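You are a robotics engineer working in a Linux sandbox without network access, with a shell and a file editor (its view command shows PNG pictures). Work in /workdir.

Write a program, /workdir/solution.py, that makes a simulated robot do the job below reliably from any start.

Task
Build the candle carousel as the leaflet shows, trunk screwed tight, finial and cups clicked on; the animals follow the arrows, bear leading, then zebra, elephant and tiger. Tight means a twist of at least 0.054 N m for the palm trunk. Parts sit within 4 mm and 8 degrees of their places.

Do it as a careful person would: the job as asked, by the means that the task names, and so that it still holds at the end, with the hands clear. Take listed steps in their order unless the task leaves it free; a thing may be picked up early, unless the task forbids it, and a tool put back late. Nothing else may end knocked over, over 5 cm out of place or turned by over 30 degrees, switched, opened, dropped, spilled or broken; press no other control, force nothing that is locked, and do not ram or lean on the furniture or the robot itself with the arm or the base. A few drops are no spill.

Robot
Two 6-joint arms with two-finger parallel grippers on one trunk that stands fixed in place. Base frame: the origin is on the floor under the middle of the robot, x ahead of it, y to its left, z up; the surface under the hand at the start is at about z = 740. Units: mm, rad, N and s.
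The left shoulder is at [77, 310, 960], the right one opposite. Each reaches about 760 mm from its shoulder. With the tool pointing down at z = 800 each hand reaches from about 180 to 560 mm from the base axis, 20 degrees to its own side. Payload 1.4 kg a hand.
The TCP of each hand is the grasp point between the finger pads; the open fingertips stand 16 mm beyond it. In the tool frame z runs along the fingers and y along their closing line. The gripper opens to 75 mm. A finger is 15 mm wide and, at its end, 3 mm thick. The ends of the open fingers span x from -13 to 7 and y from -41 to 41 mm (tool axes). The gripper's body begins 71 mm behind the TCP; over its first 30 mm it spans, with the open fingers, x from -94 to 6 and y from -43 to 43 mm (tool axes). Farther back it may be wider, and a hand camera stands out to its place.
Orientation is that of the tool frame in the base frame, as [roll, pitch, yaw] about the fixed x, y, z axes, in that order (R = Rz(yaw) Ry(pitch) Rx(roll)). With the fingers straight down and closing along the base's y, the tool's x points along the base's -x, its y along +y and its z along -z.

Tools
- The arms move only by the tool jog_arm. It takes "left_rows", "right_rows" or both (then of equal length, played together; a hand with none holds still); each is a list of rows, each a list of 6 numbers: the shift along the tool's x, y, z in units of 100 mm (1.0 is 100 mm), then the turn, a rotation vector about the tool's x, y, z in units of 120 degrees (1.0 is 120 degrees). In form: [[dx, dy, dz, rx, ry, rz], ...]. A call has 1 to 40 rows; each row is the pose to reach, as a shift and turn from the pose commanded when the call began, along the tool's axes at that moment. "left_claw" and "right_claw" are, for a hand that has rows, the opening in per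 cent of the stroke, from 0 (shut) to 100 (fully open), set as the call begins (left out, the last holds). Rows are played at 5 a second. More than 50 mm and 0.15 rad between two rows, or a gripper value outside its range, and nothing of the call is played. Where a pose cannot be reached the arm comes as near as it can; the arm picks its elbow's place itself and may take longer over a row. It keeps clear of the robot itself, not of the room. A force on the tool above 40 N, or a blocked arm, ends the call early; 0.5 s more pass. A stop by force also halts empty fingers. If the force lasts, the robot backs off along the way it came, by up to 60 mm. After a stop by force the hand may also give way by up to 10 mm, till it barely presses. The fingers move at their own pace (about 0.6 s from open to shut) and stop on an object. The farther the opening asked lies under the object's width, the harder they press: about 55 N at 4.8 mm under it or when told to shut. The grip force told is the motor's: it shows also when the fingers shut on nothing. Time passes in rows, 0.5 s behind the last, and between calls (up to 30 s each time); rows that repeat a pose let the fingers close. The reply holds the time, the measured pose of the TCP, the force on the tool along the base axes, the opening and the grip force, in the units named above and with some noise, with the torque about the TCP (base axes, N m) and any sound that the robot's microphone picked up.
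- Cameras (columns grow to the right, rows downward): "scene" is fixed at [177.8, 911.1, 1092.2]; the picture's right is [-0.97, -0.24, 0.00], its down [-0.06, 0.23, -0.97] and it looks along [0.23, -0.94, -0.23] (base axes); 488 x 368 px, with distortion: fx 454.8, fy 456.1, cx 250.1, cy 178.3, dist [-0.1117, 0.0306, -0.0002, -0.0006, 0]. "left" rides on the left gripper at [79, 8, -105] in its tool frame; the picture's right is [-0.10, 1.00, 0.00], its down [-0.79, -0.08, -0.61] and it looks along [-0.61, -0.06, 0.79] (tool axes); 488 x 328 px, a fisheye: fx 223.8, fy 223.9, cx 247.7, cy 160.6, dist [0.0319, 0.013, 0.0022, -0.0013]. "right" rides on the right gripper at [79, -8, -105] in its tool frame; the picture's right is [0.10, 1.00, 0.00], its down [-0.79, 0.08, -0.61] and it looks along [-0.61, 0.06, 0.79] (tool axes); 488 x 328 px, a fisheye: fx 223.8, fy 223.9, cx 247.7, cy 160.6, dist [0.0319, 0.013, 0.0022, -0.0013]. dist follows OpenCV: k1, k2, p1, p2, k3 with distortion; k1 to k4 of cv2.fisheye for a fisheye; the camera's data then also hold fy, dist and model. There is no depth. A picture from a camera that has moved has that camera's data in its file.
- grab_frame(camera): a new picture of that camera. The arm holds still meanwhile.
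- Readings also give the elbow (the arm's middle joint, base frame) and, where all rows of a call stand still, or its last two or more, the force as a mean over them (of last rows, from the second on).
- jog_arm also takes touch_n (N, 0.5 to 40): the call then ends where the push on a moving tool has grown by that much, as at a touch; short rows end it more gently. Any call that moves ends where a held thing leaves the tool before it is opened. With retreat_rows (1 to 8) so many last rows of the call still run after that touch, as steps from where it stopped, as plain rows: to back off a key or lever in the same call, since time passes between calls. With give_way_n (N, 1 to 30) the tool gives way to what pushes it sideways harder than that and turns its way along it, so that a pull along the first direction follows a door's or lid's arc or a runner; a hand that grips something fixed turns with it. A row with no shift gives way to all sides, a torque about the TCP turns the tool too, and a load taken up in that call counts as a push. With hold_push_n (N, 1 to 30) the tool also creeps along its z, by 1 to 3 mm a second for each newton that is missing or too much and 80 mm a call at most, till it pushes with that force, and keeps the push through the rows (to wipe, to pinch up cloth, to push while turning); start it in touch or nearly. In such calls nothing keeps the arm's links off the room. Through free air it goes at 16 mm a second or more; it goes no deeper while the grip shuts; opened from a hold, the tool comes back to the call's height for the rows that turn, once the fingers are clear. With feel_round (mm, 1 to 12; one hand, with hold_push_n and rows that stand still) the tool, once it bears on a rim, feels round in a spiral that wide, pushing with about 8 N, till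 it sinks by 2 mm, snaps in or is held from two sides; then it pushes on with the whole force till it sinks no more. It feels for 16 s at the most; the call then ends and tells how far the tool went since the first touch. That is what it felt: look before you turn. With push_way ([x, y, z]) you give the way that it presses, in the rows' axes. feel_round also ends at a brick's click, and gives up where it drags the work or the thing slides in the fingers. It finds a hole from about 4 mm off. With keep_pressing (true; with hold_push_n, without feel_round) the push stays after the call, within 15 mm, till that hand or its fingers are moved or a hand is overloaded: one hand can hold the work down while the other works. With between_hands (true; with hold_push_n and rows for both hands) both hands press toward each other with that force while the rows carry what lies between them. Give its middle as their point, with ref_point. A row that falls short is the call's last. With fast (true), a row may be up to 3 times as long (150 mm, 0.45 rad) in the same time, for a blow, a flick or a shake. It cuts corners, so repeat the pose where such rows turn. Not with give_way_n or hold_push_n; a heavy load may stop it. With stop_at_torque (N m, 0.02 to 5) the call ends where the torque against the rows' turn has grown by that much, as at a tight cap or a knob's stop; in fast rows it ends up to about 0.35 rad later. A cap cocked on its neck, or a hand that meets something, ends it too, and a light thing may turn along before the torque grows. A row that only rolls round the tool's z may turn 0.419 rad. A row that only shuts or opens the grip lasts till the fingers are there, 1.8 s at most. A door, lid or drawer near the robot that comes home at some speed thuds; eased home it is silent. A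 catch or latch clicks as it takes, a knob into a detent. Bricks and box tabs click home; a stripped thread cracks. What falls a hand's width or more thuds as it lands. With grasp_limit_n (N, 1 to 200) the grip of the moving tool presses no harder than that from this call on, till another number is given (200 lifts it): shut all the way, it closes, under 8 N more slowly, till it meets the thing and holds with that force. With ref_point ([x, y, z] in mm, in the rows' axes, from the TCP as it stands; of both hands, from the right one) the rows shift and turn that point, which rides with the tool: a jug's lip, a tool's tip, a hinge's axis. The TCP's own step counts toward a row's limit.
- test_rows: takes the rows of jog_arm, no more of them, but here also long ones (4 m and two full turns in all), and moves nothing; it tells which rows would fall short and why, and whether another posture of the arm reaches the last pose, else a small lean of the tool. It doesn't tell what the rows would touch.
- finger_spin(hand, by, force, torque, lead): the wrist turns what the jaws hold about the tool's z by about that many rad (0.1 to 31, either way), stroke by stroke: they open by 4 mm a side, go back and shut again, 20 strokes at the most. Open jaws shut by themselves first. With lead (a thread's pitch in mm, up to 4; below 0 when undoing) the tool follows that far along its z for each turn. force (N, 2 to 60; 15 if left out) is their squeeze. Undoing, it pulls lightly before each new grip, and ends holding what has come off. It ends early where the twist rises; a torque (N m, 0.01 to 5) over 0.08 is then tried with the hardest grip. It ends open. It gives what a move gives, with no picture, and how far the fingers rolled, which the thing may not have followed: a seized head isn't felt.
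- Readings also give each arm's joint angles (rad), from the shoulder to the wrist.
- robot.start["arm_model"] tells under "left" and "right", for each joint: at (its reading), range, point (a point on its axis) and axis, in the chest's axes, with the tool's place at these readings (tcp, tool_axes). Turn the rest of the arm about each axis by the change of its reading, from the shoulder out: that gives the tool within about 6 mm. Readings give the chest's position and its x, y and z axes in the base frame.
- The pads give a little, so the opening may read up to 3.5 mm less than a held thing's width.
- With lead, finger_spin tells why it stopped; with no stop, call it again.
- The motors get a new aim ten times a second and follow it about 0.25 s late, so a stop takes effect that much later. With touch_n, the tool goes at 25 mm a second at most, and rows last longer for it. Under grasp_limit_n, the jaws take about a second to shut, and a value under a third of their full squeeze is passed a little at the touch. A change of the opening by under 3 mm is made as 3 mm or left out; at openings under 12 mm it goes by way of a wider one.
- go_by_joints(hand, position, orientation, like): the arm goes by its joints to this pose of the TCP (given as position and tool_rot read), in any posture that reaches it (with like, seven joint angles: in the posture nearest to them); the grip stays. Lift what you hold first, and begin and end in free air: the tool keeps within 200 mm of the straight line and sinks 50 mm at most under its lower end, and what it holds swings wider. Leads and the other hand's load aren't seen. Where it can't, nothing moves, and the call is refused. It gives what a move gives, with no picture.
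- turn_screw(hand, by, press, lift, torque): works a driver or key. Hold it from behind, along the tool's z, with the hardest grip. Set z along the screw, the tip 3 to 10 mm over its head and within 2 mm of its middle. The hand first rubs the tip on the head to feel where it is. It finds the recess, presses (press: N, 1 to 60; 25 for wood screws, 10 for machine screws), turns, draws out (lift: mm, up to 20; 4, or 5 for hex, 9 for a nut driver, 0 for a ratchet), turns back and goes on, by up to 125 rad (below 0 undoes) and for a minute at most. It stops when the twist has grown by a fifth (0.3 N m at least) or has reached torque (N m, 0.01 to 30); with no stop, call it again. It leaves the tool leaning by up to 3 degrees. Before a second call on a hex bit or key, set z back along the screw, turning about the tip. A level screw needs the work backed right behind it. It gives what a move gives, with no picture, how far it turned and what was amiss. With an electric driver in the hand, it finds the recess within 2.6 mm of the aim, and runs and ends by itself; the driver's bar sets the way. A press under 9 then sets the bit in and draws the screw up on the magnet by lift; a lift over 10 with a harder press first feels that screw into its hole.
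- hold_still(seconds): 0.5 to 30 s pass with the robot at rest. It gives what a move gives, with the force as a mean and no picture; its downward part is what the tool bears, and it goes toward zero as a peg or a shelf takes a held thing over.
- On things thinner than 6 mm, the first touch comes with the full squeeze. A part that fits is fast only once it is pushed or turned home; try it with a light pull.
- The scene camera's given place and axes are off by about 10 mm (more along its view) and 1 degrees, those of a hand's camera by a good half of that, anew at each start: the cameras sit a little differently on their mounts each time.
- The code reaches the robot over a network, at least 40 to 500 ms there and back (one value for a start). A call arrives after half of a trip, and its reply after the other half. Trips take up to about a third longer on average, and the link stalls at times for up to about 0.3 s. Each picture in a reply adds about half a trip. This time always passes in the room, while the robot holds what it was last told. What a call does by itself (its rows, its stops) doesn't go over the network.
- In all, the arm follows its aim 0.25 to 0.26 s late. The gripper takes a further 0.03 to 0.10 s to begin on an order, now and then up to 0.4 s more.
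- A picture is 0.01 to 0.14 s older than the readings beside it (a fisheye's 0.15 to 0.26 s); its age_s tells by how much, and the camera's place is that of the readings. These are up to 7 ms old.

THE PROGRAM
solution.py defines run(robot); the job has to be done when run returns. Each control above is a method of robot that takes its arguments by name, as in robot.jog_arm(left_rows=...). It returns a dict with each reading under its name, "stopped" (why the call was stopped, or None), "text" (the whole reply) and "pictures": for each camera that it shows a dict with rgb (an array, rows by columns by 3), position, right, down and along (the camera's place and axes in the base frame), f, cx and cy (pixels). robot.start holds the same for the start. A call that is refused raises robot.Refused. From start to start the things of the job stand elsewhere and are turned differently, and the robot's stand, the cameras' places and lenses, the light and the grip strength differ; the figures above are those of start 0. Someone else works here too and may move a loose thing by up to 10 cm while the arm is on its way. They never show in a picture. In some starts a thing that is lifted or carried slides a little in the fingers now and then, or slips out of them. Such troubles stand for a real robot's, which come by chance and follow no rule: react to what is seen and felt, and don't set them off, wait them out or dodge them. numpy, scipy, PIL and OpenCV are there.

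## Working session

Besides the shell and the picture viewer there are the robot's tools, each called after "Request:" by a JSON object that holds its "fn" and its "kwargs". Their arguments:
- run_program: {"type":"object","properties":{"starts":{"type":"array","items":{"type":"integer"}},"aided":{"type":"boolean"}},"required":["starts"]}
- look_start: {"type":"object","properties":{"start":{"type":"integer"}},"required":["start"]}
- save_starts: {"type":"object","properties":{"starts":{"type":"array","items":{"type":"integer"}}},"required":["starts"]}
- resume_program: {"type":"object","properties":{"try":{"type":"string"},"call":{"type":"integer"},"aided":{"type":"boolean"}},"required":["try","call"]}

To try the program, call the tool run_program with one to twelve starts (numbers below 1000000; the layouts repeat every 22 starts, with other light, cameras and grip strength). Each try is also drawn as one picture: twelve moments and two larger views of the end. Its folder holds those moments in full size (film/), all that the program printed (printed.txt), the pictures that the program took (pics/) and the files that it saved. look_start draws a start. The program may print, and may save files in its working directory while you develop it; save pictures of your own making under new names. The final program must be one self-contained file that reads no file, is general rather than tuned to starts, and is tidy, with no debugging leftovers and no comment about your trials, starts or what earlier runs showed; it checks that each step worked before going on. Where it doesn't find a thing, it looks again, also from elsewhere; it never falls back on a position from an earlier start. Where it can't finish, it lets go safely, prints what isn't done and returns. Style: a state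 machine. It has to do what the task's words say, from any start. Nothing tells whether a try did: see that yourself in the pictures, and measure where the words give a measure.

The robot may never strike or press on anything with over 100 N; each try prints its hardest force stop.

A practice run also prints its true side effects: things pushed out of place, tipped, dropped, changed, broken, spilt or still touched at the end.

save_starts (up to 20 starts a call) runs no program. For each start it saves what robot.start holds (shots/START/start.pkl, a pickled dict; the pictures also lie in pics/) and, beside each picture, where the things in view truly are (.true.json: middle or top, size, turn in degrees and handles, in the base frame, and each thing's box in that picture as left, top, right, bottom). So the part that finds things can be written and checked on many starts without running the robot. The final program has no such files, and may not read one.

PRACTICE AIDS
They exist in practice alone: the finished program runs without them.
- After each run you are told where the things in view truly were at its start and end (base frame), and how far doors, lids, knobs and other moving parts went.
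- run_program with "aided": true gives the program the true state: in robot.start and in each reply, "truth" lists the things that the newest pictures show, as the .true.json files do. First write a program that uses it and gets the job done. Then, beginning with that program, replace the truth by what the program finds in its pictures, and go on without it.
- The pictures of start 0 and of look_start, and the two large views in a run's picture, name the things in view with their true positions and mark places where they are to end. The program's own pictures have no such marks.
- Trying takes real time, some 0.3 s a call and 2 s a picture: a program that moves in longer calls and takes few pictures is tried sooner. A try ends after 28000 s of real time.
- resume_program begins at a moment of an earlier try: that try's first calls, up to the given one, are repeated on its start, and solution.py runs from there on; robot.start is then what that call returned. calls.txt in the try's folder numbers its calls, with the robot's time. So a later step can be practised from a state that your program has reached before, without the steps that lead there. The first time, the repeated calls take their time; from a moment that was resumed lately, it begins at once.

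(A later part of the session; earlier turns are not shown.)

```bash
cd /workdir; cat src/m_main.py
```

```text
# ------------------------------------------------------------ the state machine

CLICK_PUSHES = {"finial": (22.0, 28.0, 32.0), "cup": (27.0, 34.0, 34.0)}   # N
RUNNING_PUSH = 7.0    # N; keeps the turntable still while the trunk's thread runs
TIGHT_PUSH = 24.0     # N; under it the turntable turns along only at a twist of some 0.09 N m
PATIENCE = 18         # attempts at one step

# The left hand's poses for the survey (x, y, z, and yaw, pitch and roll in degrees); the right hand mirrors them.
TOUR = np.array([(290, 330, 960, 0, -12, 0), (420, 330, 950, 0, 0, 0), (550, 320, 950, 0, 22, 0), (520, 200, 960, -20, 30, 25),
                 (400, 230, 950, -80, 5, 0), (300, 130, 950, -30, -5, 0), (430, 110, 960, -25, 8, -20), (550, 100, 960, -20, 42, 0),
                 (420, 170, 950, 30, 18, 15), (370, 170, 960, 70, 5, -10), (330, 270, 1000, 0, 30, -25),
                 (300, 20, 1000, -35, 25, 20), (400, 0, 980, -60, 35, 0), (470, 260, 1090, 0, 35, 0)], float)
TABLE_LOW, TABLE_HIGH = np.array([140.0, -600]), np.array([800.0, 300])
SEARCH_SPOTS = np.array([(x, y, TABLE) for y in (-390, -220, -20, 150) for x in (290, 450, 620)])


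class Builder:
    """Each state is a method that gives the next state; any trouble leads to recover."""

    def __init__(self, robot):
        self.link = Link(robot)
        self.room = Room(self.link.arms)
        self.hands = {arm.side: Hand(arm, self.room) for arm in self.link.arms}
        self.hand = self.hands["right"]   # the one at work
        self.part = self.held = self.target = self.trouble = None
        self.last_seen, self.unchecked, self.shunned, self.attempts = None, None, [], 0

    def run(self):
        state = self.survey
        while state:
            try:
                state = state()
            except Trouble as trouble:
                print(f"{state.__name__}: {trouble}")
                self.trouble, self.attempts = trouble, self.attempts + 1
                state = self.recover if self.attempts < PATIENCE else self.finish

    def put_to_work(self, side):
        self.hand = self.hands[side]
        self.hand.partner().park()
        return self.hand

    def look_at(self, point, count, thing=None):
        return self.put_to_work("left" if point[1] > 0 else "right").overview(point, count, thing)

    def step_done(self):
        self.held, self.shunned, self.attempts = None, [], 0
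        for arm in self.room.arms:
            arm.caution = 0.0
        return self.choose

    def chart(self, place=None, span=170):
        """Pictures the table about a place, or all of it."""
        if place is None:
            shots = [shot for spot in SEARCH_SPOTS for shot in self.look_at(spot, 2 + self.attempts % 2)]
            return Chart(shots, TABLE_LOW, TABLE_HIGH)
        spot = np.r_[place[:2], TABLE + 10]
        return Chart(self.look_at(spot, 4), spot[:2] - span, spot[:2] + span)

    def survey(self):
        """Pictures the table with both hands, calibrates the arms by these pictures and finds the things."""
        room, shots = self.room, []
        calibrations = [arm.calibration for arm in room.arms]
        for arm in room.arms:
            arm.measure_mount(self.link.robot.start)
            arm.anchor()
            arm.swing(PARK[arm.side], PARK_AXES)
        for arm, mirror in zip(room.arms, (-1, 1)):
            for pose in TOUR * [1, mirror, 1, mirror, 1, mirror]:
                arm.swing(pose[:3], tool_axes(*np.radians(pose[3:])))
                shots.append(arm.look())
            arm.swing(PARK[arm.side], PARK_AXES)
        calibrate(shots, calibrations)
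        for calibration in calibrations:
            calibration.table_hue = table_hue([shot for shot in shots if shot.side == calibration.side])
        room.things = []
        take_stock(room, Chart(shots, TABLE_LOW, TABLE_HIGH), BIG_THINGS, rise=3)
        if not (room.named("base") and room.named("rack")):
            raise Trouble("the base or the rack is not in sight")
        level_by(room.things, shots, calibrations)
        take_stock(room, Chart(shots, TABLE_LOW, TABLE_HIGH), SMALL_THINGS)
        refit_all(room.things, shots, 2.5)
        level_by(room.things, shots, calibrations)
        room.clutter = Clutter(shots, room.things)
        for arm in room.arms:
            arm.locate()
            arm.anchor()
        return self.step_done()

    def choose(self):
        """Takes up the first of the leaflet's steps that is not done."""
        room, base = self.room, self.room.named("base")[0]
        if self.attempts >= PATIENCE:
            return self.finish
        for name, count in STEPS.items():
            seated = [part for part in room.named(name) if part.seat]
            loose = [part for part in room.named(name) if not part.seat]
            self.part = next((part for part in seated if name in PROUD and not part.fast), None)
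            if self.part:
                return self.screw if name == "trunk" else self.click
            if len(seated) < count:
                if name == "cup" and len(seated) >= 2 and range_of(base.position) > FAR_RANGE and norm(plan_tow(room, base)[1]):
                    return self.tow
                if len(seated) + len(loose) < count and (self.last_seen is not None or not loose):
                    return self.search
                self.part = min(loose, key=lambda part: norm(part.position - base.position))
                return self.plan
        return self.inspect

    def plan(self):
        """Settles the next move; as the carousel grows, parts that it would hem in are brought forward."""
        room, seats = self.room, free_seats(self.room, self.part.name)
        if self.part.name == "bear" and len(seats) > 1:
            price_pockets(room, seats)
        early = self.part.name in ("turntable", "trunk") and self.attempts < PATIENCE / 2 and stranded(room)
        self.part, arm, self.held, self.target = (plan_fetch(room, early, self.shunned) if early
                                                  else plan_transfer(room, self.part, seats, self.shunned))
        self.put_to_work(arm.side)
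        return self.pick

    def pick(self):
        self.hand.pick(self.part, self.held)
        return self.insert if isinstance(self.target, Seat) else self.set_down

    def set_down(self):
        self.room.fetched.append(self.hand.set_down(self.target))
        self.held, self.attempts = None, self.attempts + 1
        return self.choose

    def insert(self):
        clicks = self.link.clicks
        self.hand.insert(self.target)
        self.part = self.hand.release()
        self.seat_part(self.target)
        self.part.fast = self.link.clicks > clicks and self.part.name in CLICK_PUSHES
        return self.verify

    def seat_part(self, seat):
        part = self.part
        if part.name == "turntable":
            seat.yaw = part.yaw() - seat.host.yaw()
        part.seat, part.shape = seat, SEATED_SHAPES.get(part.name, part.shape)
        part.take(seat.thing())

    def verify(self):
        """Lets go of a seated part and, unless it was heard to click home, sees that it sits well."""
        part = self.part
        self.hand.leave(part, self.held.width + DROP_SLACK)
        sits = (part.fast and part.name in CLICK_PUSHES) or sight_on_seat(self.room, part, part.seat, self.hand.views_here())[1]
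        return self.step_done() if sits else self.look_again

    def look_again(self):
        """Looks from more sides at a part that may not sit well; if it is seen amiss or elsewhere, it counts as loose."""
        room, part = self.room, self.part
        seen, sits = sight_on_seat(room, part, part.seat, self.look_at(part.middle(), 4, part))
        for place in (part.position, None):
            seen = seen or next(iter(self.chart(place, 220).find([part.name], room.others(part))), None)
        if seen is None:
            print(f"the {part.name} is hard to make out on its seat, but it lies nowhere else")
        if sits or seen is None:
            return self.step_done()
        part.seat, part.fast, part.sought, part.shape = None, False, True, SHAPES[part.name]
        part.take(seen)
        raise Trouble(f"the {part.name} does not sit well")

    def click(self):
        """Grips a seated cup or finial anew and pushes it down till it is heard to click."""
        pushes = CLICK_PUSHES[self.part.name]
        arm, self.held = plan_grip(self.room, self.part, pushes[-1], self.shunned)
        self.put_to_work(arm.side).grasp(self.part, self.held, DROP_SLACK, (0, 14))
        clicks = self.link.clicks
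        for push in pushes:
            arm.follow(np.tile(arm.true_joints, (5, 1)), push)
            trace("pushed", push, arm.tcp - arm.goal[0], arm.force, self.link.clicks - clicks)
            if self.link.clicks > clicks:
                self.part.fast = True
                return self.verify
        raise Trouble(f"the {self.part.name} does not click")

    def screw(self):
        """Runs the trunk down, stroke by stroke, then turns on under a hard push till the turntable goes along."""
        arm, self.held, axes, angle = plan_strokes(self.room, self.part, TIGHT_PUSH)
        hand, opening = self.put_to_work(arm.side), self.held.width + PICK_SLACK
        centre = hand.grasp(self.part, self.held, PICK_SLACK, LIFTS, (self.part.axes.T @ axes @ self.held.axes)[None]).position
        push = RUNNING_PUSH
        for _ in range(int(14 * np.pi / angle)):
            follow_turntable(self.room, [arm.look()])
            hand.swivel(centre, -angle, push)
            arm.grip(opening)
            hand.swivel(centre, angle)
            went_along = follow_turntable(self.room, [arm.look()]) < -angle / 2
            if went_along and push == TIGHT_PUSH:
                self.part.fast = True
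                return self.verify
            push = TIGHT_PUSH if went_along else push
            arm.settle(1.0, 1)
            hand.close_on(self.held, opening)
        raise Trouble("the trunk does not get tight")

    def tow(self):
        """Draws the carousel nearer by a clicked cup, so that the far studs come within reach."""
        room, base = self.room, self.room.named("base")[0]
        self.attempts += 1
        self.part, shift = plan_tow(room, base)
        arm, self.held = plan_grip(room, self.part, 0.0, self.shunned)
        hand = self.put_to_work(arm.side)
        hand.grasp(self.part, self.held, DROP_SLACK, (0, 14))
        start, path = arm.tcp, arm.line(arm.tcp + shift, arm.goal[1], 6)
        free = np.logical_and.accumulate(room.clear(arm, path, arm.width + DROP_SLACK, skip=room.carousel()))
        if not free.any():
            raise Trouble("no room to draw the carousel nearer")
        arm.follow(path[free], learn=False)
        arm.relax()
        trace("towed", shift, arm.tcp - start, free.mean())
        room.correct(base, towed(base, self.part, (arm.tcp - start) * [1, 1, 0]))
        hand.leave(self.part, self.held.width + DROP_SLACK)
        relocate(room, base, hand.views_here())
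        self.held = None
        return self.choose

    def search(self):
        """Looks for what is missing: around the place where it was last seen, else all over the table."""
        room, place, self.last_seen = self.room, self.last_seen, None
        count = len(room.things)
        take_stock(room, self.chart(place), BIG_THINGS + SMALL_THINGS)
        self.attempts += 3 * (place is None and len(room.things) == count)
        return self.choose

    def find_carousel(self):
        self.picture_carousel()
        return self.choose

    def picture_carousel(self):
        """Finds the base anew, and how far the turntable has turned; gives the pictures."""
        room, base = self.room, self.room.named("base")[0]
        shots = self.look_at(base.point([0, 0, 40]), 5)
        loose = [thing for thing in room.things if thing not in room.carousel()]
        seen = sight(room, base, shots) or next(iter(Chart(shots, base.position[:2] - 230, base.position[:2] + 230).find(["base"], loose)), None)
        if seen is None:
            raise Lost(base)
        room.correct(base, seen.moved(axes=rot_z(base.yaw() + wrap(seen.yaw() - base.yaw(), np.pi / 2))))
        for turntable in room.named("turntable"):
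            if turntable.seat:
                follow_turntable(room, shots)
                guesses = [(turntable.moved(axes=rot_z(angle) @ turntable.axes), doubt(1, 0.1, 0.6)) for angle in (0, -0.3, 0.3, -0.6, 0.6)]
                room.correct(turntable, best_fit(guesses, shots, room.others(turntable)))
        return shots

    def recover(self):
        """Frees the hand after a trouble, and takes note of what has gone astray."""
        room, arm, lost = self.room, self.hand.arm, getattr(self.trouble, "thing", None)
        if room.clutter is None:
            return self.survey
        self.link.call("hold_still", seconds=0.5)
        if self.held and (not lost or lost.sought):
            self.shunned.append((arm.side, self.held))
        if arm.held and is_empty(arm, arm.held):
            print(f"the {arm.held.name} has slipped out of the fingers")
            part, arm.held = arm.load(), None
            if isinstance(self.target, Seat) and norm((part.position - self.target.thing().position)[:2]) < 8:
                self.part = part
                room.things.append(part)
                self.seat_part(self.target)
                return self.verify
            self.last_seen = part.middle()
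        self.free_hand()
        self.held = None
        if lost in room.carousel():
            return self.find_carousel
        if lost in room.things:
            room.things.remove(lost)
            self.last_seen = lost.middle()
        return self.choose

    def free_hand(self):
        """Sets a held part down where that is easiest, as it hangs if need be, or opens the fingers."""
        room, arm = self.room, self.hand.arm
        if arm.held:
            self.hand.partner().park()
            rests = rests_for(room, self.part) + [self.part]
            askew = rests_for(room, self.part, [arm.load().axes])
            costs = [Holds.single(arm.held, leans=DROP_LEANS).options(room, arm, rest, DROP_SLACK, LIFTS)[0].min()
                     + norm(rest.position - arm.tcp) / 100 + 5 * (rest.axes[2, 2] < 0.9) + 30 * (rest in askew) for rest in rests + askew]
            self.hand.set_down((rests + askew)[np.argmin(costs + np.random.default_rng().uniform(0, self.attempts, len(costs)))])
        elif self.held and arm.width < self.held.width + 3:
            arm.relax()
            arm.grip(self.held.width + DROP_SLACK)

    def inspect(self):
        """Looks the finished carousel over for parts that have come out of their seats."""
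        if self.unchecked is None:
            shots = self.picture_carousel()
            self.unchecked = [part for part in self.room.carousel() if part.name in (*ANIMALS, "candle")
                              and not sight_on_seat(self.room, part, part.seat, shots)[1]]
        if not self.unchecked:
            return self.finish
        self.part = self.unchecked.pop()
        return self.look_again

    def finish(self):
        """Takes the hands clear, and tells what is left undone."""
        steps = (self.free_hand, self.free_hand, self.hand.let_go, self.hand.partner().park, self.hand.park)
        for step in steps if self.room.clutter else ():
            try:
                step()
            except Trouble as trouble:
                print(f"finish: {trouble}")
        done = Counter(part.name for part in self.room.things if part.seat and (part.fast or part.name not in PROUD))
        undone = Counter(STEPS) - done
        print("not done: " + ", ".join(undone.elements()) if undone else "the carousel is built")


def run(robot):
    Builder(robot).run()
```

```bash
cd /workdir; cat src/k_hand.py
```

```text
# ------------------------------------------------------ picking and placing

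PECKS = np.array([[0, 0, 0], [0, 0, 0]] + [radius * heading(2.4 * k) for k, radius in enumerate(np.linspace(1.0, 3.0, 7))])
FRESH_GRIP = np.diag([0.8, 0.4, 0.8, 0.01, 0.03, 0.01]) ** 2   # doubts about a held part, in the tool's axes
STEADY_GRIP = np.diag([0.5, 0.3, 0.5, 0.01, 0.02, 0.01]) ** 2
SLID_GRIP = np.diag([3.0, 0.4, 3.0, 0.02, 0.2, 0.02]) ** 2
SEAT_LEANS = (0.0, -0.04, 0.04)   # by which a part may be off the upright as it is put in or set down, rad
DROP_LEANS = (*SEAT_LEANS, -0.1, 0.1, -0.2, 0.2)
SEEKING_PUSH = 5.0                  # N; for a part that has caught on the edge of its seat
ARMS_APART = 2.5 ** 2 * np.eye(3)   # the doubt about one hand's pictures in the other's frame


def is_empty(arm, held):
    """Whether the fingers stand too close to have a part between them."""
    return arm.width < GRIPS[held.name][1] - 6


class Hand:
    """The moves of one arm with the parts."""

    def __init__(self, arm, room):
        self.arm, self.room = arm, room

    def partner(self):
        return Hand(self.room.arms[self.arm is self.room.arms[0]], self.room)

    def look(self):
        shot = self.arm.look()
        for finial in self.room.named("finial"):
            if finial.fast:
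                shot.covered |= blade_mask(shot, finial.seat.host)
        return shot

    def travel(self, joints, width):
        """Goes by a free way; where the robot does not go on, comes back by it."""
        arm = self.arm
        start, path = arm.true_joints, Route(self.room, arm, joints, width).path()
        try:
            arm.follow(path, learn=len(path) < 12)
        except FellShort:
            done = norm((path - arm.true_joints) * Route.LEVERS).argmin()
            arm.follow(np.vstack([path[:done][::-1], start]), learn=False)
            raise

    def go(self, position, axes, opening=None):
        """Goes to a pose, with the fingers no wider on the way than they need be."""
        arm = self.arm
        goal, reached = arm.solve(position, axes)
        if not reached:
            raise OutOfReach(f"the {arm.side} hand cannot reach {np.round(position)}")
        if opening is not None and opening < arm.width - 3:
            arm.grip(opening)
        try:
            self.travel(goal, max(arm.width, opening or 0))
        except FellShort:
            self.travel(goal, max(arm.width, opening or 0))
        if opening is not None and opening > arm.width + 3:
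            arm.grip(opening)

    def park(self):
        if norm(self.arm.tcp - PARK[self.arm.side]) > 30:
            self.go(PARK[self.arm.side], PARK_AXES)
            self.arm.anchor()

    def side_views(self, position, axes, opening=None):
        """Yields pictures from both sides of a pose, as far as there is room."""
        arm = self.arm
        across = unit(axes[:, 1] * [1, 1, 0])
        across = across if across @ (arm.tcp - position) > 0 else -across
        inward = unit((SHOULDER[arm.side] - position) * [1, 1, 0])
        steps = [[side, up, pull] for side in (45, 30) for up in (30, 55, 10) for pull in (0, 35)]
        for way in (across, -across):
            places = arm.within_reach(position + steps @ np.array([way, UP, inward]), axes[None], EASY_REACH)
            joints, usable = arm.solve(places, axes[None])
            usable &= self.room.clear(arm, joints, opening or arm.width, arm.held, margin=8)
            with suppress(OutOfReach):
                if usable.any():
                    self.go(places[usable.argmax()], axes, opening)
                    yield self.look()

    def views(self, position, axes, opening=None):
        """Pictures from both sides of a pose, and then from the pose itself or, if that is far out, from just before it."""
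        arm, shots = self.arm, list(self.side_views(position, axes, opening))
        places = arm.within_reach(position, axes, np.array([EASY_REACH, 10, 7, 4]))
        free = self.room.clear(arm, arm.solve(places, axes[None])[0], opening or arm.width, arm.held, margin=4)
        self.go(places[free.argmax() if free.any() else -1], axes, opening)
        return shots + [self.look()]

    def views_of(self, target, count, rating):
        """Pictures of a point from farther off and from several sides."""
        shots = []
        for position, axes in self.room.viewpoints(self.arm, target, count, rating):
            with suppress(OutOfReach):
                self.go(position, axes, WIDE_OPEN)
                shots.append(self.look())
        return shots

    def overview(self, target, count, thing=None):
        """Pictures of a point from above, and so that little hides a thing there."""
        def rating(cameras):
            hidden = self.room.hidden_share(cameras, thing, target, self.room.others(thing)) if thing else 0
            return np.abs(norm(cameras - target) - 220) / 50 + 8 * np.maximum(0.7 - unit(cameras - target)[:, 2], 0) + 8 * hidden

        return self.views_of(target, count, rating)

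    def watch(self, worker, host=None):
        """Pictures from the side of what the other hand holds, and of the thing that is to take it."""
        room, load = self.room, worker.load()
        target = (load.position + load.middle()) / 2

        def rating(cameras):
            sights = unit(cameras - target)
            hidden = room.hidden_share(cameras, load, target, room.things)
            hidden += room.hidden_share(cameras, host, target, room.others(host)) if host else 0
            askew = 1 - np.abs(sights @ worker.tool[:, 1])
            return norm(cameras - target) / 60 + 10 * (sights[:, 2] - 0.3) ** 2 + 4 * askew + 7 * hidden

        shots = self.views_of(target, 2 if host else 1, rating)
        self.park()
        for shot in shots:
            trace("watched from", norm(shot.place - target), unit(shot.place - target) @ worker.tool, "elev", np.degrees(np.arcsin(unit(shot.place - target)[2])))
            shot.covered |= hand_mask(shot, worker, 3, [np.sign((shot.place - worker.tcp) @ worker.tool[:, 1])])
            shot.doubt = ARMS_APART
        return shots

    def pose_for(self, held, thing, slack, lifts, spins=SPINS, leans=(0.0,), like=None):
        """The handiest pose in which the hand has a part, held so, at a place; if need be, much like some axes."""
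        costs, places, tools = Holds.single(held, spins, leans).options(self.room, self.arm, thing, slack, lifts)
        if not np.isfinite(costs.min()):
            raise Trouble(f"no room for the {self.arm.side} hand at the {thing.name}")
        best = np.unravel_index((costs + (0 if like is None else 10 * norm(norm(tools - like)))).argmin(), costs.shape)
        return places[best], tools[best]

    def over(self, position, axes, least, width):
        """The lowest place over a pose, but at least so high, where the hand has ample room; else the roomiest."""
        arm, more = self.arm, np.arange(0, 41, 8.0)
        places = arm.within_reach(position + np.outer(least + more, UP), axes[None])
        joints, reached = arm.solve(places, axes[None])
        gaps = self.room.gaps(arm, joints, width)[0].min(1)
        return places[np.where(np.logical_and.accumulate(reached & (gaps > 1)), gaps.clip(0, 11) - more / 20, -9).argmax()]

    def rise(self, least):
        self.arm.glide(self.over(self.arm.tcp, self.arm.goal[1], least, self.arm.width), pace=9)

    def look_in_hand(self, shot, prior, watched=()):
        """Finds how the held part sits in the fingers, from the hand's own picture and those of the other hand."""
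        held, to_room = self.arm.held, np.kron(np.eye(2), shot.tool)
        due, gripped = (pose.moved(shot.tcp + shot.tool @ pose.position, shot.tool @ pose.axes) for pose in (held, held.gripped))
        loose = linalg.block_diag(shot.doubt, 0.03 ** 2 * np.outer(due.axes[:, 2], due.axes[:, 2]) * (held.name in FOLDS))
        sight = np.r_[unit(due.middle() - shot.place) @ shot.tool, 0, 0, 0]
        guesses = [(due, SLID_GRIP if watched else prior), (gripped, SLID_GRIP), (due, 3 * SLID_GRIP)]
        guesses += [(due, SLID_GRIP + 9 ** 2 * np.outer(sight, sight))] * bool(watched)
        seen = best_fit([(pose, to_room @ spread @ to_room.T + loose) for pose, spread in guesses], [shot, *watched],
                        self.room.things, shot.tcp + 6 * shot.tool[:, 2])
        trace("in hand", self.arm.width, (seen.position - due.position) @ shot.tool, np.degrees(turn_between(due.axes, seen.axes)) @ shot.tool, seen.match, "views", len(watched), "total", (seen.position - gripped.position) @ shot.tool, np.degrees(turn_between(gripped.axes, seen.axes)) @ shot.tool[:, 1])
        if seen.match > GOOD_MATCH:
            held.take(seen.moved((seen.position - shot.tcp) @ shot.tool, shot.tool.T @ seen.axes))

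    def close_on(self, held, opening):
        """Shuts the fingers, and makes sure that they have met the part."""
        self.arm.grip(0)
        if is_empty(self.arm, held) or self.arm.width > held.width + 3:
            width = self.arm.width
            self.arm.grip(opening)
            raise Trouble(f"the fingers shut to {width:.0f} mm on the {held.name}")

    def grasp(self, part, held, slack, lifts, spins=SPINS):
        """Looks at a part from near by and grips it; notes in held how it then sits, and gives its pose as seen."""
        arm, opening = self.arm, held.width + slack
        position, axes = self.pose_for(held, part, slack, lifts, spins)
        shots = self.overview(part.middle(), 2, part) if part.sought and not part.seat else []
        shots += self.views(self.over(position, axes, lifts[-1], opening), axes, opening)
        upward, seen = part.axes[:, 2], relocate(self.room, part, shots)
        last = fit(seen, shots[-1:], doubt(1.0), self.room.others(part))
        if not part.seat and last.evidence > 12 and last.match < 0.7 * seen.match:
            raise Lost(part)
        if upward @ seen.axes[:, 2] < 0.85:
            raise Trouble(f"the {part.name} lies otherwise than it seemed")
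        position, axes = self.pose_for(held, part, slack, lifts, spins, like=axes)
        position = position + seen.position - part.position
        if norm(turn_between(axes, arm.goal[1])) > 0.1 or norm((position - arm.tcp)[:2]) > 6:
            self.go(self.over(position, axes, lifts[-1], opening), axes)
        arm.glide(arm.within_reach(position + lifts[-1] * UP, axes), axes)
        arm.glide(position, pace=9)
        arm.settle(0.8)
        tcp, tool = arm.tcp, arm.tool
        self.close_on(held, opening)
        trace("gripped", part.name, tcp - position, arm.width, arm.tcp - tcp, yp(tool))
        planned = axes.T @ part.axes
        held.position = held.position + ((seen.position - tcp) @ tool - held.position) * [1, 0, 1]
        held.axes = rot_y(turn_between(planned, tool.T @ part.axes)[1]) @ planned
        held.gripped = copy(held)
        return seen

    def pick(self, part, held):
        arm = self.arm
        self.grasp(part, held, PICK_SLACK, LIFTS)
        arm.held = held
        self.room.things.remove(part)
        self.rise(LIFTS[-1])
        self.look_in_hand(self.look(), FRESH_GRIP)

    def release(self):
        """Lets go of the held part, and gives it at its place in the room."""
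        arm = self.arm
        arm.relax()
        part, opening, arm.held = arm.load(), arm.held.width + DROP_SLACK, None
        self.room.things.append(part)
        arm.grip(opening)
        return part

    def set_down(self, rest):
        """Sets the held part on the table, and gives it there."""
        arm = self.arm
        position, axes = self.pose_for(arm.held, rest, DROP_SLACK, LIFTS, leans=DROP_LEANS)
        self.go(arm.within_reach(position + LIFTS[-1] * UP, axes), axes)
        self.look_in_hand(self.look(), STEADY_GRIP, self.partner().watch(arm))
        with suppress(Trouble):
            position, axes = self.pose_for(arm.held, rest, DROP_SLACK, LIFTS, leans=DROP_LEANS, like=axes)
        if norm(turn_between(axes, arm.goal[1])) > 0.25:
            self.go(arm.within_reach(position + LIFTS[-1] * UP, axes), axes)
        load = arm.held.moved(position + axes @ arm.held.position, axes @ arm.held.axes)
        position = position + (rest.bounds()[0][2] - load.bounds()[0][2]) * UP
        arm.glide(arm.within_reach(position + 10 * UP, axes), axes)
        arm.glide(arm.within_reach(position - 0.5 * UP, axes), pace=4)
        part = self.release()
        righted = turn(np.cross(part.axes[:, 2], rest.axes[:, 2])) @ part.axes
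        part.take(rest.moved(np.r_[part.position[:2], rest.position[2]], righted))
        self.rise(LIFTS[-1])
        return part

    def let_go(self):
        """Lowers whatever is still held as far as there is room, and opens."""
        arm = self.arm
        if arm.held:
            with suppress(Trouble):
                self.lower(TABLE, arm.held)
            self.release()
            self.rise(LIFTS[-1])

    def measure_over(self, host, position, axes):
        """Holds the part over the thing that is to take it, finds how it sits, and gives that thing as seen."""
        shots = self.views(position, axes)
        watched = self.partner().watch(self.arm, host)
        seen = relocate(self.room, host, shots + watched)
        for shot in watched:
            align(self.room, shot, host, seen)
        shots[-1].doubt = seen.covariance[:3, :3]
        self.look_in_hand(shots[-1], STEADY_GRIP, watched)
        return seen

    def insert(self, seat):
        """Brings the held part over its seat, tries it there till it goes in, and lowers it as far as the hand has room."""
        arm, need = self.arm, min(seat.depth - seat.slide, 8)
        spins = rot_z(QUARTERS) if seat.name == "turntable" else SPINS
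        for offset in PECKS:
            try:
                position, planned = self.pose_for(arm.held, seat.thing(), DROP_SLACK, seat.lifts, spins, SEAT_LEANS)
            except Trouble:
                position, planned = self.pose_for(arm.held.gripped, seat.thing(), DROP_SLACK, seat.lifts, spins, DROP_LEANS)
            host = self.measure_over(seat.host, position + seat.lifts[-1] * UP, planned)
            axes = self.pose_for(arm.held, seat.thing(host), DROP_SLACK, seat.lifts, spins, SEAT_LEANS, planned)[1]
            if norm(turn_between(planned, axes)) > 0.12:
                continue
            rim = host.point(seat.position + seat.depth * UP) + offset
            touch = rim - axes @ arm.held.position
            skid = arm.skid(touch, axes, rim)
            if (self.peck(touch - 0.9 * skid / max(norm(skid) / 1.2, 1), axes, need)
                    and self.lower(touch[2] - seat.depth) < max(seat.depth / 2, 8)):
                return
            arm.glide(arm.within_reach(touch + 14 * UP, axes), pace=6, learn=False)
        raise Trouble(f"the {seat.name} does not go in")

    def peck(self, touch, axes, need):
        """Goes down past the place where the held part first touches; tells whether it went in."""
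        arm, inside = self.arm, touch[2] - need / 2 - 0.5
        arm.glide(arm.within_reach(touch + 9 * UP, axes), axes)
        arm.glide(touch + 3 * UP, pace=6)
        arm.settle(0.6)
        before = arm.tcp - touch  # DBG
        arm.glide(touch - (need + 1) * UP, pace=4, learn=False)
        trace("peck", arm.held.name, yp(axes), arm.skid(touch, axes, touch), before, "to", arm.tcp - touch, arm.force, "IN" if arm.tcp[2] < inside else "MISS")
        if arm.tcp[2] > inside:
            arm.nudge(SEEKING_PUSH)
            trace("press", arm.held.name, "to", arm.tcp - touch, arm.force, "IN2" if arm.tcp[2] < inside else "MISS2")
        return arm.tcp[2] < inside

    def lower(self, height, load=None):
        """Goes straight down toward a height, as far as the hand and some load have room; gives by how much it is held up."""
        arm = self.arm
        start = np.r_[arm.tcp[:2], arm.goal[0][2]]
        if start[2] > height + 1:
            places = np.linspace(start, np.r_[start[:2], height], int((start[2] - height) / 5) + 2)[1:]
            path, free = arm.solve(places, arm.goal[1][None])
            free = np.logical_and.accumulate(free & self.room.clear(arm, path, arm.held.width + DROP_SLACK, load))
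            if free.any():
                arm.follow(path[free], learn=False)
            trace("lowered to", arm.tcp[2] - height, arm.tcp[2] - arm.goal[0][2], arm.force)
        return arm.tcp[2] - arm.goal[0][2]

    def swivel(self, centre, angle, push=0.0):
        """Turns the hand about an upright axis."""
        position, axes = self.arm.goal
        swings = rot_z(np.linspace(0, angle, int(abs(angle) / 0.11) + 2))
        self.arm.follow(self.arm.solve(centre + swings @ (position - centre), swings @ axes)[0], push, learn=False)

    def leave(self, part, opening):
        """Opens and rises from a seated part."""
        arm = self.arm
        if arm.width < opening - 3:
            arm.relax()
            arm.grip(opening)
        self.rise(max(part.seat.lifts[-1] - max(arm.tcp[2] - part.position[2] - GRIPS[part.name][0][0], 0), 12))

    def views_here(self):
        return [self.look(), *self.side_views(*self.arm.goal)]
```

```bash
cd /workdir; cat src/j_stock.py src/e_see.py
```

```text
# ------------------------------------------------- keeping track of things

BIG_THINGS = (["base", "rack"], ["turntable"], ["fan", "crown"])
SMALL_THINGS = (["trunk"] + ["candle"] * 4, [*ANIMALS, "collar", "finial"] + ["cup"] * 4)
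HOST_DOUBT = {"base": doubt(2, 0.03, 0.6), "turntable": doubt(1.5, 0.08, 0.6), "trunk": doubt(1.5, 0, 0.6, 0.006)}
PROUD = {"trunk": 4.0, "finial": 1.0, "cup": 2.0}   # the parts that get fastened, and how high they stand until then


class Lost(Trouble):
    """A thing is not where it was thought to be."""

    def __init__(self, thing):
        super().__init__(f"the {thing.name} is not where it was")
        self.thing = thing


def blade_mask(shot, fan):
    """The pixels of a picture that the blades of the seated fan cover, however it has turned."""
    pine = (paint_numbers(shot) == PAINT_NUMBER["pine"]).astype(np.uint8) & silhouette(shot, [fan])
    return cv2.dilate(cv2.morphologyEx(pine, cv2.MORPH_OPEN, disc(1)), disc(3)) > 0


@cache
def base_with_cups(places):
    return Shape(*SHAPES["base"].solids, *(Solid(SHAPES["cup"].solids[0].outline, at=place) for place in places))


def as_built(room, thing):
    """A thing's shape and all that could hide it; clicked cups count as part of the base, as they show how it is turned."""
    cups = [cup for cup in room.things if cup.name == "cup" and cup.fast and thing.name == "base"]
    shape = base_with_cups(tuple(tuple(cup.seat.position) for cup in cups)) if cups else thing.shape
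    return shape, [other for other in room.others(thing) if other not in cups]


def sight(room, thing, shots):
    """Where some pictures show a thing that should be near its known place, or None.

    A loose part has to match clearly, unless a search has already found nothing better.
    """
    shape, others = as_built(room, thing)
    if thing in room.carousel():
        due = Thing(thing.name, thing.position + UP * (not thing.fast) * PROUD.get(thing.name, 0), thing.axes, shape)
        prior = HOST_DOUBT.get(thing.name, doubt(1.5, 0, 0.7))
        guesses = [(due, prior)] + [(due, 9 * prior)] * (thing.name in TOPS)
    else:
        spin = 0.0 if is_round(thing.name, thing.axes) else 0.05
        guesses = [(thing, doubt(2.5, spin, 0.6, 0.03 * (thing.axes[2, 2] < 0.999))), (thing, doubt(4, 3 * spin, 2, 0.15))]
        if thing.name in ANIMALS:
            guesses += [(thing.moved(thing.point([shift, 0, 0]), thing.axes @ rot_z(np.pi)), guesses[0][1]) for shift in (0, 5)]
        if thing.name in FOLDS:
            guesses += [(thing.moved(axes=thing.axes @ rot_z(way * 2 / FOLDS[thing.name])), doubt(2.5, 0.1, 0.6)) for way in (-1, 1)]
    seen = best_fit(guesses, shots, others)
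    seen = seen if thing.seat else or_leaning(seen, shots, others)
    seen = or_tumbled(seen, shots, others, thing.bounds()[0][2] + 1) if thing.sought else seen
    trace("sight", thing.name, seen.position, "moved", seen.position - thing.position, np.degrees(turn_between(thing.axes, seen.axes)), seen.match, seen.evidence)
    return seen if seen.match > (GOOD_MATCH if thing.sought or thing in room.carousel() else CLEAR_MATCH) else None


def is_small_on_seat(thing):
    """Whether a thing is a part of the carousel that shows little of itself, so that the base must help to place it."""
    return thing.seat is not None and thing.name not in TOPS


def relocate(room, thing, shots):
    """Takes note of where some pictures show a thing, and gives that pose."""
    base = room.named("base")[0]
    if is_small_on_seat(thing):
        room.correct(base, sight(room, base, shots) or base)
    seen = sight(room, thing, shots)
    if seen is None or (is_small_on_seat(thing) and norm((seen.position - thing.position)[:2]) > 5):
        raise Lost(thing)
    room.correct(thing, seen)
    return seen


def align(room, shot, thing, seen):
    """Shifts a picture's camera so that the picture shows a thing where other pictures do."""
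    base = room.named("base")[0]
    marks = [(thing, seen, 3.0, GOOD_MATCH)]
    if is_small_on_seat(thing):
        marks = [(base, Thing("base", base.position, base.axes, as_built(room, base)[0]), 3.0, GOOD_MATCH), (thing, seen, 1.5, CLEAR_MATCH)]
    for mark, pose, spread, least in marks:
        before, shot.doubt = shot.doubt, np.zeros((3, 3))
        shown = fit(pose, [shot], doubt(spread), as_built(room, mark)[1])
        trace("aligned", shot.side, mark.name, pose.position - shown.position, shown.match, shown.evidence)
        if shown.match > least:
            shot.place = shot.place + pose.position - shown.position
        shot.doubt = 0.3 * shown.covariance[:3, :3] if shown.match > least else before


def sight_on_seat(room, part, seat, shots):
    """The pose in which some pictures show a part on or over a seat, or None, and whether it sits well there."""
    due = seat.thing(relocate(room, seat.host, shots))
    proud = (not part.fast) * PROUD.get(part.name, 0)
    spin = 0.0 if is_round(part.name, due.axes) else 0.1
    if part.name in ("crown", "fan"):
        fits = [fit(pose, shots, doubt(0.7, spin / 2, 1.0), room.others(part)) for pose in spun(due, 0.2)]
        due.axes = rot_z(max(fits, key=lambda seen: seen.match).yaw())
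    guesses = [(due.moved(due.position + proud * UP), doubt(0.7, spin / 2, 1.0, 0.008))]
    guesses += [(due.moved(due.position + height * UP), doubt(2.5, spin, 4, 0.1)) for height in np.arange(3, seat.depth + 4, 9)]
    seen = best_fit(guesses, shots, room.others(part))
    offset, twist = seen.position - due.position, turn_between(due.axes, seen.axes) * [1, 1, part.name in ANIMALS]
    trace("on seat", part.name, offset, np.degrees(twist), seen.match, "evidence", seen.evidence)
    if seen.match < GOOD_MATCH or (part.name == "candle" and overlap(seen, shots) < 0.1):
        return None, False
    return seen, norm(offset[:2]) < 3 and offset[2] < 3.4 + proud and norm(twist) < 0.11


def follow_turntable(room, shots):
    """Takes note of how far the turntable has turned, going by its animals' paints, and gives that angle."""
    turntable, angles = room.named("turntable")[0], np.radians(np.arange(-180, 180, 2))
    scores = np.zeros(len(angles))
    for animal in room.carousel():
        if animal.name in ANIMALS[1:]:
            body = animal.point([[x, 0, z] for x in (-12, -6, 0, 6, 11) for z in (23, 28)]) - turntable.position
            scores += votes(shots, turntable.position + body @ rot_z(angles).mT)[PAINTS_OF[animal.name][0]].mean(1)
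    angle = angles[ndimage.gaussian_filter1d(scores, 4, mode="wrap").argmax()] if scores.max() > 0.2 else 0.0
    room.correct(turntable, turntable.moved(axes=rot_z(angle) @ turntable.axes))
    trace("turntable turned", np.degrees(angle), scores.max())
    return angle


def take_stock(room, chart, groups, rise=0.5):
    """Adds the missing things that a chart shows, and follows those that it shows to have moved."""
    def is_gone(thing):
        shots = nearest_shots(chart.shots, thing.middle(), 4)
        return chart.covers(thing.middle()) and len(shots) > 1 and sight(room, thing, shots) is None

    for group in groups:
        gone = [thing for thing in room.things if thing.name in group and thing not in room.carousel() and is_gone(thing)]
        known = [thing for thing in room.things if thing not in gone]
        wanted = list((Counter(group) - Counter(thing.name for thing in known)).elements())
        for seen in chart.find(wanted, known, rise) if wanted else ():
            trace("found", seen.name, seen.position, seen.axes[:, 2], seen.match, seen.score)
            seen.sought = room.clutter is not None
            room.things.append(seen)
            if len(room.named(seen.name)) > group.count(seen.name):
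                room.things.remove(next(thing for thing in room.named(seen.name) if thing in gone))

# ------------------------------------------------------------ finding things

ANIMALS = ("bear", "zebra", "elephant", "tiger")
PAINTS_OF = {"base": ["brown"], "rack": ["pine"], "turntable": ["pine", "brass"], "fan": ["pine", "red"], "crown": ["green"],
             "trunk": ["brown"], "candle": ["red"], "collar": ["brass"], "finial": ["brass"], "cup": ["brass"],
             "bear": ["brown"], "zebra": ["white"], "elephant": ["grey"], "tiger": ["orange"]}
FALLEN = {"collar": [90], "cup": [67, 108, 180], "finial": [85], "candle": [90], "trunk": [90],
          **{name: [-87, 87] for name in ANIMALS}}   # the tilts, in degrees, at which a part can rest beside upright
TOPS = {"rack": [RACK_TOP, RACK_FLOOR], "base": [BASE_TOP], "turntable": [DISC_TOP]}
FOLDS = {"base": 4, "turntable": 4, "fan": 8, "crown": 6}   # how often a part repeats itself round its axis
WIDE_PARTS, LEAN = ("turntable", "fan", "crown"), 0.15      # these may lie partly on another, leaning by about so many rad
GOOD_MATCH, CLEAR_MATCH, SURE_MATCH = 0.42, 0.56, 0.72


def resting(name, spot, axes, floor=TABLE):
    """A part lying or standing on a floor with its middle over a spot."""
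    thing = Thing(name, [0, 0, 0], axes)
    return thing.moved(np.r_[spot[:2] - thing.middle()[:2], floor - thing.bounds()[0][2] - 1])


def spun(thing, step):
    """A part that repeats itself round its axis, in all the turns that look different."""
    return [thing.moved(axes=thing.axes @ rot_z(angle)) for angle in np.arange(0, 2 * np.pi / FOLDS[thing.name], step)]


def or_leaning(seen, shots, others):
    """A fit as it is or, if it is a poor one of a wide part, a better one with a side of the part up on something."""
    if seen.name not in WIDE_PARTS or seen.match > CLEAR_MATCH:
        return seen
    lifted = seen.moved(np.r_[seen.position[:2], TABLE + LEAN * seen.shape.box[1, 0]], np.eye(3))
    poses = [pose.moved(axes=turn(LEAN * heading(way)) @ pose.axes) for pose in spun(lifted, 0.4) for way in np.arange(8) * np.pi / 4]
    leaning = max((fit(pose, shots, doubt(4, 0.15, 2, 0.05), others) for pose in poses), key=lambda other: other.match)
    return leaning if leaning.match > max(seen.match + 0.1, CLEAR_MATCH) else seen


def or_tumbled(seen, shots, others, floor):
    """A fit as it is or, if it is no sure one of a small part, a clearly better one with the part resting in another way."""
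    if seen.name not in FALLEN or seen.match > SURE_MATCH:
        return seen
    poses = [resting(seen.name, seen.middle(), rot_z(yaw) @ axes, floor) for axes in rot_x(np.radians([0] + FALLEN[seen.name]))
             for yaw in np.arange(1 if is_round(seen.name, axes) else 12) * np.pi / 6]
    fits = [fit(pose, shots, doubt(3, 0.0 if is_round(pose.name, pose.axes) else 0.25, 0.8), others) for pose in poses]
    tumbled = max(fits, key=lambda other: other.match)
    trace("tumbled", seen.name, seen.match, tumbled.match, tumbled.axes[:, 2], overlap(tumbled, shots), overlap(seen, shots))
    return tumbled if tumbled.match > max(seen.match + 0.08, CLEAR_MATCH) and overlap(tumbled, shots) > 0.8 * overlap(seen, shots) else seen


def is_round(name, axes):
    """Whether a part that rests so looks the same from all sides."""
    return name not in (*ANIMALS, *FOLDS, "rack") and abs(axes[2, 2]) > 0.98


def nearest_shots(shots, point, count):
    seeing = [shot for shot in shots if in_view(shot, point[None])[0]]
    return sorted(seeing, key=lambda shot: norm(shot.place - point))[:count]


def floors_at(spot, things):
    """The heights on which something could rest at a spot."""
    floors, bare = [], True
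    for thing in things:
        if thing.name in TOPS:
            gap = thing.distance(np.array([[*spot[:2], thing.position[2] + 6]]), 10)[0]
            floors += [thing.position[2] + top for top in TOPS[thing.name] if gap < 5]
            bare &= gap > -5
    return floors + [TABLE] * bool(bare)


@cache
def template(name, tilt):
    """Points on top of a resting part, and points in a band around it."""
    thing = resting(name, np.zeros(2), rot_x(np.radians(tilt)), 0.0)
    low, high = thing.bounds()
    cell = np.sqrt(np.prod((high - low)[:2])) / 10
    pad = 3 * cell + 4
    grid = np.stack(np.meshgrid(*(np.arange(a - pad, b + pad, cell) for a, b in zip(low[:2], high)),
                                np.arange(1, high[2], 1.5), indexing="ij"), -1)
    inside = thing.distance(grid.reshape(-1, 3), 5).reshape(grid.shape[:3]) < 0.8
    tops = np.concatenate([grid[:, :, 0, :2], (inside * grid[..., 2]).max(2, keepdims=True) - 2], -1)
    off = ndimage.distance_transform_edt(~inside.any(2)) * cell
    band = tops[(off > 3) & (off < 4 + 2 * cell)]
    band[:, 2] = np.median(tops[off == 0, 2])
    return tops[off == 0], band


def silhouette(shot, things):
    mask = np.zeros(shot.rgb.shape[:2], np.uint8)
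    for thing in things:
        for skin in thing.shape.skins:
            cv2.fillConvexPoly(mask, np.int32(16 * cv2.convexHull(np.float32(shot.pixels(thing.point(skin))))), 1, shift=4)
    return mask


def overlap(thing, shots):
    """How well a thing's outline and the patch of its paint cover each other in some pictures, from 0 to 1."""
    shares = []
    for shot in shots:
        outline = silhouette(shot, [thing])
        around = cv2.distanceTransform(1 - outline, cv2.DIST_L2, 3) < 0.4 * np.sqrt(outline.sum())
        painted = sum(paint_numbers(shot) == PAINT_NUMBER[paint] for paint in PAINTS_OF[thing.name]).astype(np.uint8)
        painted = cv2.erode(cv2.dilate(painted, disc(3)), disc(2))[around & ~shot.covered] > 0
        inside = outline[around & ~shot.covered] > 0
        shares.append((painted & inside).sum() / max((painted | inside).sum(), 1))
    return np.median(shares) if shares else 0.0


class Chart:
    """Which paints the pictures agree on, over a patch of the table and at several heights."""

    CELL = np.array([3.0, 3.0, 8.0])

    def __init__(self, shots, low, high):
        self.shots = shots
        self.corner = np.r_[low, TABLE + 5]
        self.grid = np.stack(np.meshgrid(*map(np.arange, self.corner, np.r_[high, TABLE + 62], self.CELL), indexing="ij"), -1)
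        self.votes = votes(shots, self.grid)

    def covers(self, point):
        return (point[:2] > self.corner[:2] + 15).all() and (point[:2] < self.grid[-1, -1, 0, :2] - 15).all()

    def field(self, name, known):
        """The votes for a part's paints, but for those that known things account for."""
        field = sum(self.votes[paint] for paint in PAINTS_OF[name])
        for thing in known:
            if set(PAINTS_OF[thing.name]) & set(PAINTS_OF[name]):
                outline = cv2.convexHull(((thing.point(thing.shape.skin) - self.corner) / self.CELL)[:, 1::-1].round().astype(np.int32))
                field[ndimage.binary_dilation(cv2.fillConvexPoly(np.zeros(field.shape[:2], np.uint8), outline, 1))] = 0
        return field

    def peaks(self, field, size, count):
        """The middles of the strongest patches of some size."""
        blur = [size / 4 / self.CELL[0]] * 2 + [0]
        height = (ndimage.gaussian_filter(field, blur) - ndimage.gaussian_filter(field, np.multiply(blur, 2.2))).max(2)
        top = (height == ndimage.maximum_filter(height, int(size / self.CELL[0]) | 1)) & (height > 0.04)
        return self.grid[top][np.argsort(-height[top])[:count], 0]

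    def poses(self, name, field, spot, known):
        """The ways a part could rest near a spot, each with how well the paints bear it out."""
        rng, found = np.random.default_rng(0), []
        for tilt in [0] + FALLEN.get(name, []):
            on, band = template(name, tilt)
            points, size = np.vstack([on, band]), np.ptp(on[:, :2])
            weights = np.r_[np.full(len(on), 1 / len(on)), np.full(len(band), -1 / len(band))]
            yaws = [0.0] if is_round(name, rot_x(np.radians(tilt))) or name in FOLDS else QUARTERS
            for floor in floors_at(spot, known):
                for yaw in yaws:
                    best = np.r_[spot[:2], yaw]
                    for spread in (1.0, 0.4, 0.15):
                        tries = best + spread * rng.uniform(-1, 1, (100, 3)) * [size / 4, size / 4, 0.7 * (len(yaws) > 1)]
                        places = points @ rot_z(tries[:, 2]).mT + np.insert(tries[:, None, :2], 2, floor, axis=2)
                        cells = np.clip(np.round((places - self.corner) / self.CELL).astype(int), 0, np.array(field.shape) - 1)
                        scores = field[tuple(np.moveaxis(cells, -1, 0))] @ weights
                        best = tries[scores.argmax()]
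                    pose = resting(name, best, rot_z(best[2]) @ rot_x(np.radians(tilt)), floor)
                    found.append((scores.max() * (1 if (tilt == 0) != (name == "finial") else 0.7), pose))
        return sorted(found, key=lambda pair: -pair[0])

    def rated(self, seen, floor):
        """Notes on a fit how well it suits the paints, how likely it is in all, and what it rests on."""
        seen.floor, seen.score = floor, overlap(seen, nearest_shots(self.shots, seen.middle(), 6))
        seen.merit = seen.match + seen.score - 0.1 * (seen.axes[2, 2] < 0.98 and seen.name != "finial")
        return seen

    def sighting(self, pose, known, rise):
        spin = 0.0 if is_round(pose.name, pose.axes) else 0.07 if pose.name in (*FOLDS, "rack") else 0.2
        seen = fit(pose, nearest_shots(self.shots, pose.middle(), 6), doubt(2.5, spin, rise), known)
        return self.rated(seen, pose.bounds()[0][2] + 1)

    def find(self, names, known, rise=0.5):
        """The parts of these names that can be made out beside the known things."""
        sightings = []
        for name in dict.fromkeys(names):
            field = self.field(name, known)
            alike = sum(PAINTS_OF[other] == PAINTS_OF[name] for other in names)
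            size = np.sqrt(np.prod(np.ptp(template(name, 0)[0][:, :2], axis=0)))
            spots = [self.poses(name, field, spot, known)[:4] for spot in self.peaks(field, size, alike + 10)]
            for poses in sorted(spots, key=lambda poses: -poses[0][0])[:alike + 3]:
                if name in FOLDS:
                    poses = [(poses[0][0], pose) for pose in spun(poses[0][1], 0.2)]
                likely = max(0.7 * poses[0][0], 0.4 * max(other[0][0] for other in spots), 0.1)
                here = [self.sighting(pose, known, rise) for score, pose in poses if score > likely]
                sightings += here
                if here and name in WIDE_PARTS and max(seen.score for seen in here) > 0.5:
                    best = max(here, key=lambda seen: seen.match)
                    sightings.append(self.rated(or_leaning(best, nearest_shots(self.shots, best.middle(), 6), known), best.floor))
        self.sightings = sightings  # DBG
        return assign(names, [seen for seen in sightings if seen.match > 0.4])


def assign(names, sightings):
    """The best choice of one sighting for each name, no two of them at one place."""
    places = []
    for seen in sorted(sightings, key=lambda seen: -seen.merit):
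        place = next((p for p in places if norm((p[0].middle() - seen.middle())[:2]) < 17), None)
        if place is None:
            places.append(place := [])
        place.append(seen)
    table = [[next((seen for seen in place if seen.name == name), None) for place in places] for name in names]
    gains = np.array([[max(seen.merit - 0.9, 0) if seen else 0 for seen in row] for row in table])
    return [table[i][j] for i, j in zip(*optimize.linear_sum_assignment(gains, maximize=True)) if gains[i, j] > 0]


def refit_all(things, shots, rise):
    for thing in things:
        prior = doubt(2, 0.0 if is_round(thing.name, thing.axes) else 0.05, rise)
        thing.take(fit(thing, nearest_shots(shots, thing.middle(), 8), prior, [t for t in things if t is not thing]))


def level_by(things, shots, calibrations):
    """Levels the arms' frames by where things were found to rest, and sets those on their floors."""
    floors = np.array([thing.floor for thing in things])
    feet = np.array([[*thing.middle()[:2], thing.bounds()[0][2] + 1] for thing in things])
    level(shots, calibrations, feet - np.outer(floors - TABLE, UP))
    for thing in things:
        thing.position = thing.position + (thing.floor - thing.bounds()[0][2] - 1) * UP
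    refit_all(things, shots, 0.3)


class Clutter:
    """Whatever the pictures show on and beside the table that is no part of the job."""

    CELL, LOW_THINGS = 6.0, 130.0
    CORNER, END = np.array([60.0, -690.0, TABLE + 2]), np.array([900.0, 660.0, TABLE + 480])

    def __init__(self, shots, things):
        def numbers(shot):
            return np.where(cv2.dilate(silhouette(shot, things), disc(4)), PAINT_NUMBER["table"], paint_numbers(shot))

        xs, ys, zs = map(np.arange, self.CORNER, self.END, [self.CELL] * 3)
        levels = np.arange(0, 170, 12.0)
        seen = votes(shots, np.stack(np.meshgrid(xs, ys, zs[0] + levels, indexing="ij"), -1), numbers)
        through = seen.pop("table")
        bare = through[..., 0] > 0.3
        front = np.argmax(bare[:, np.abs(ys) < 400].mean(1) > 0.7)
        wall = np.argmax(bare[front + 5:front + 65].mean(0) > 0.5)
        self.front = xs[front]
        taken = ndimage.binary_opening(~bare, np.ones((3, 3)), border_value=1)
        taken[:front + 3] = taken[:, :wall + 2] = False
        blobs, count = ndimage.label(taken)
        taken &= (ndimage.mean(sum(seen.values())[..., 0], blobs, range(count + 1)) > 0.15)[blobs]
        blocked = np.cumprod(through < 0.4, 2).sum(2) * taken
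        tall = ndimage.binary_opening(blocked == len(levels), np.ones((5, 5)), border_value=1) & taken
        tall &= (xs > self.front + 390)[:, None]
        tall = ndimage.binary_propagation(tall & (xs > self.front + 520)[:, None], mask=tall)
        self.heights = ndimage.grey_dilation(np.minimum(12.0 * blocked, self.LOW_THINGS), 3)
        self.heights[ndimage.binary_dilation(tall, iterations=2, mask=taken)] = self.heights[:, :wall] = np.inf
        self.field = np.float32(ndimage.distance_transform_edt(zs - TABLE > self.heights[..., None]) - 0.5) * self.CELL

    def distance(self, points, limit):
        cells = ((points - self.CORNER) / self.CELL).clip(0, np.array(self.field.shape) - 1).T
        distance = self.field[tuple(np.int32(cells + 0.5))].astype(float)
        near = distance < limit + self.CELL
        distance[near] = ndimage.map_coordinates(self.field, cells[:, near], order=1)
        return np.minimum(distance, limit)
```

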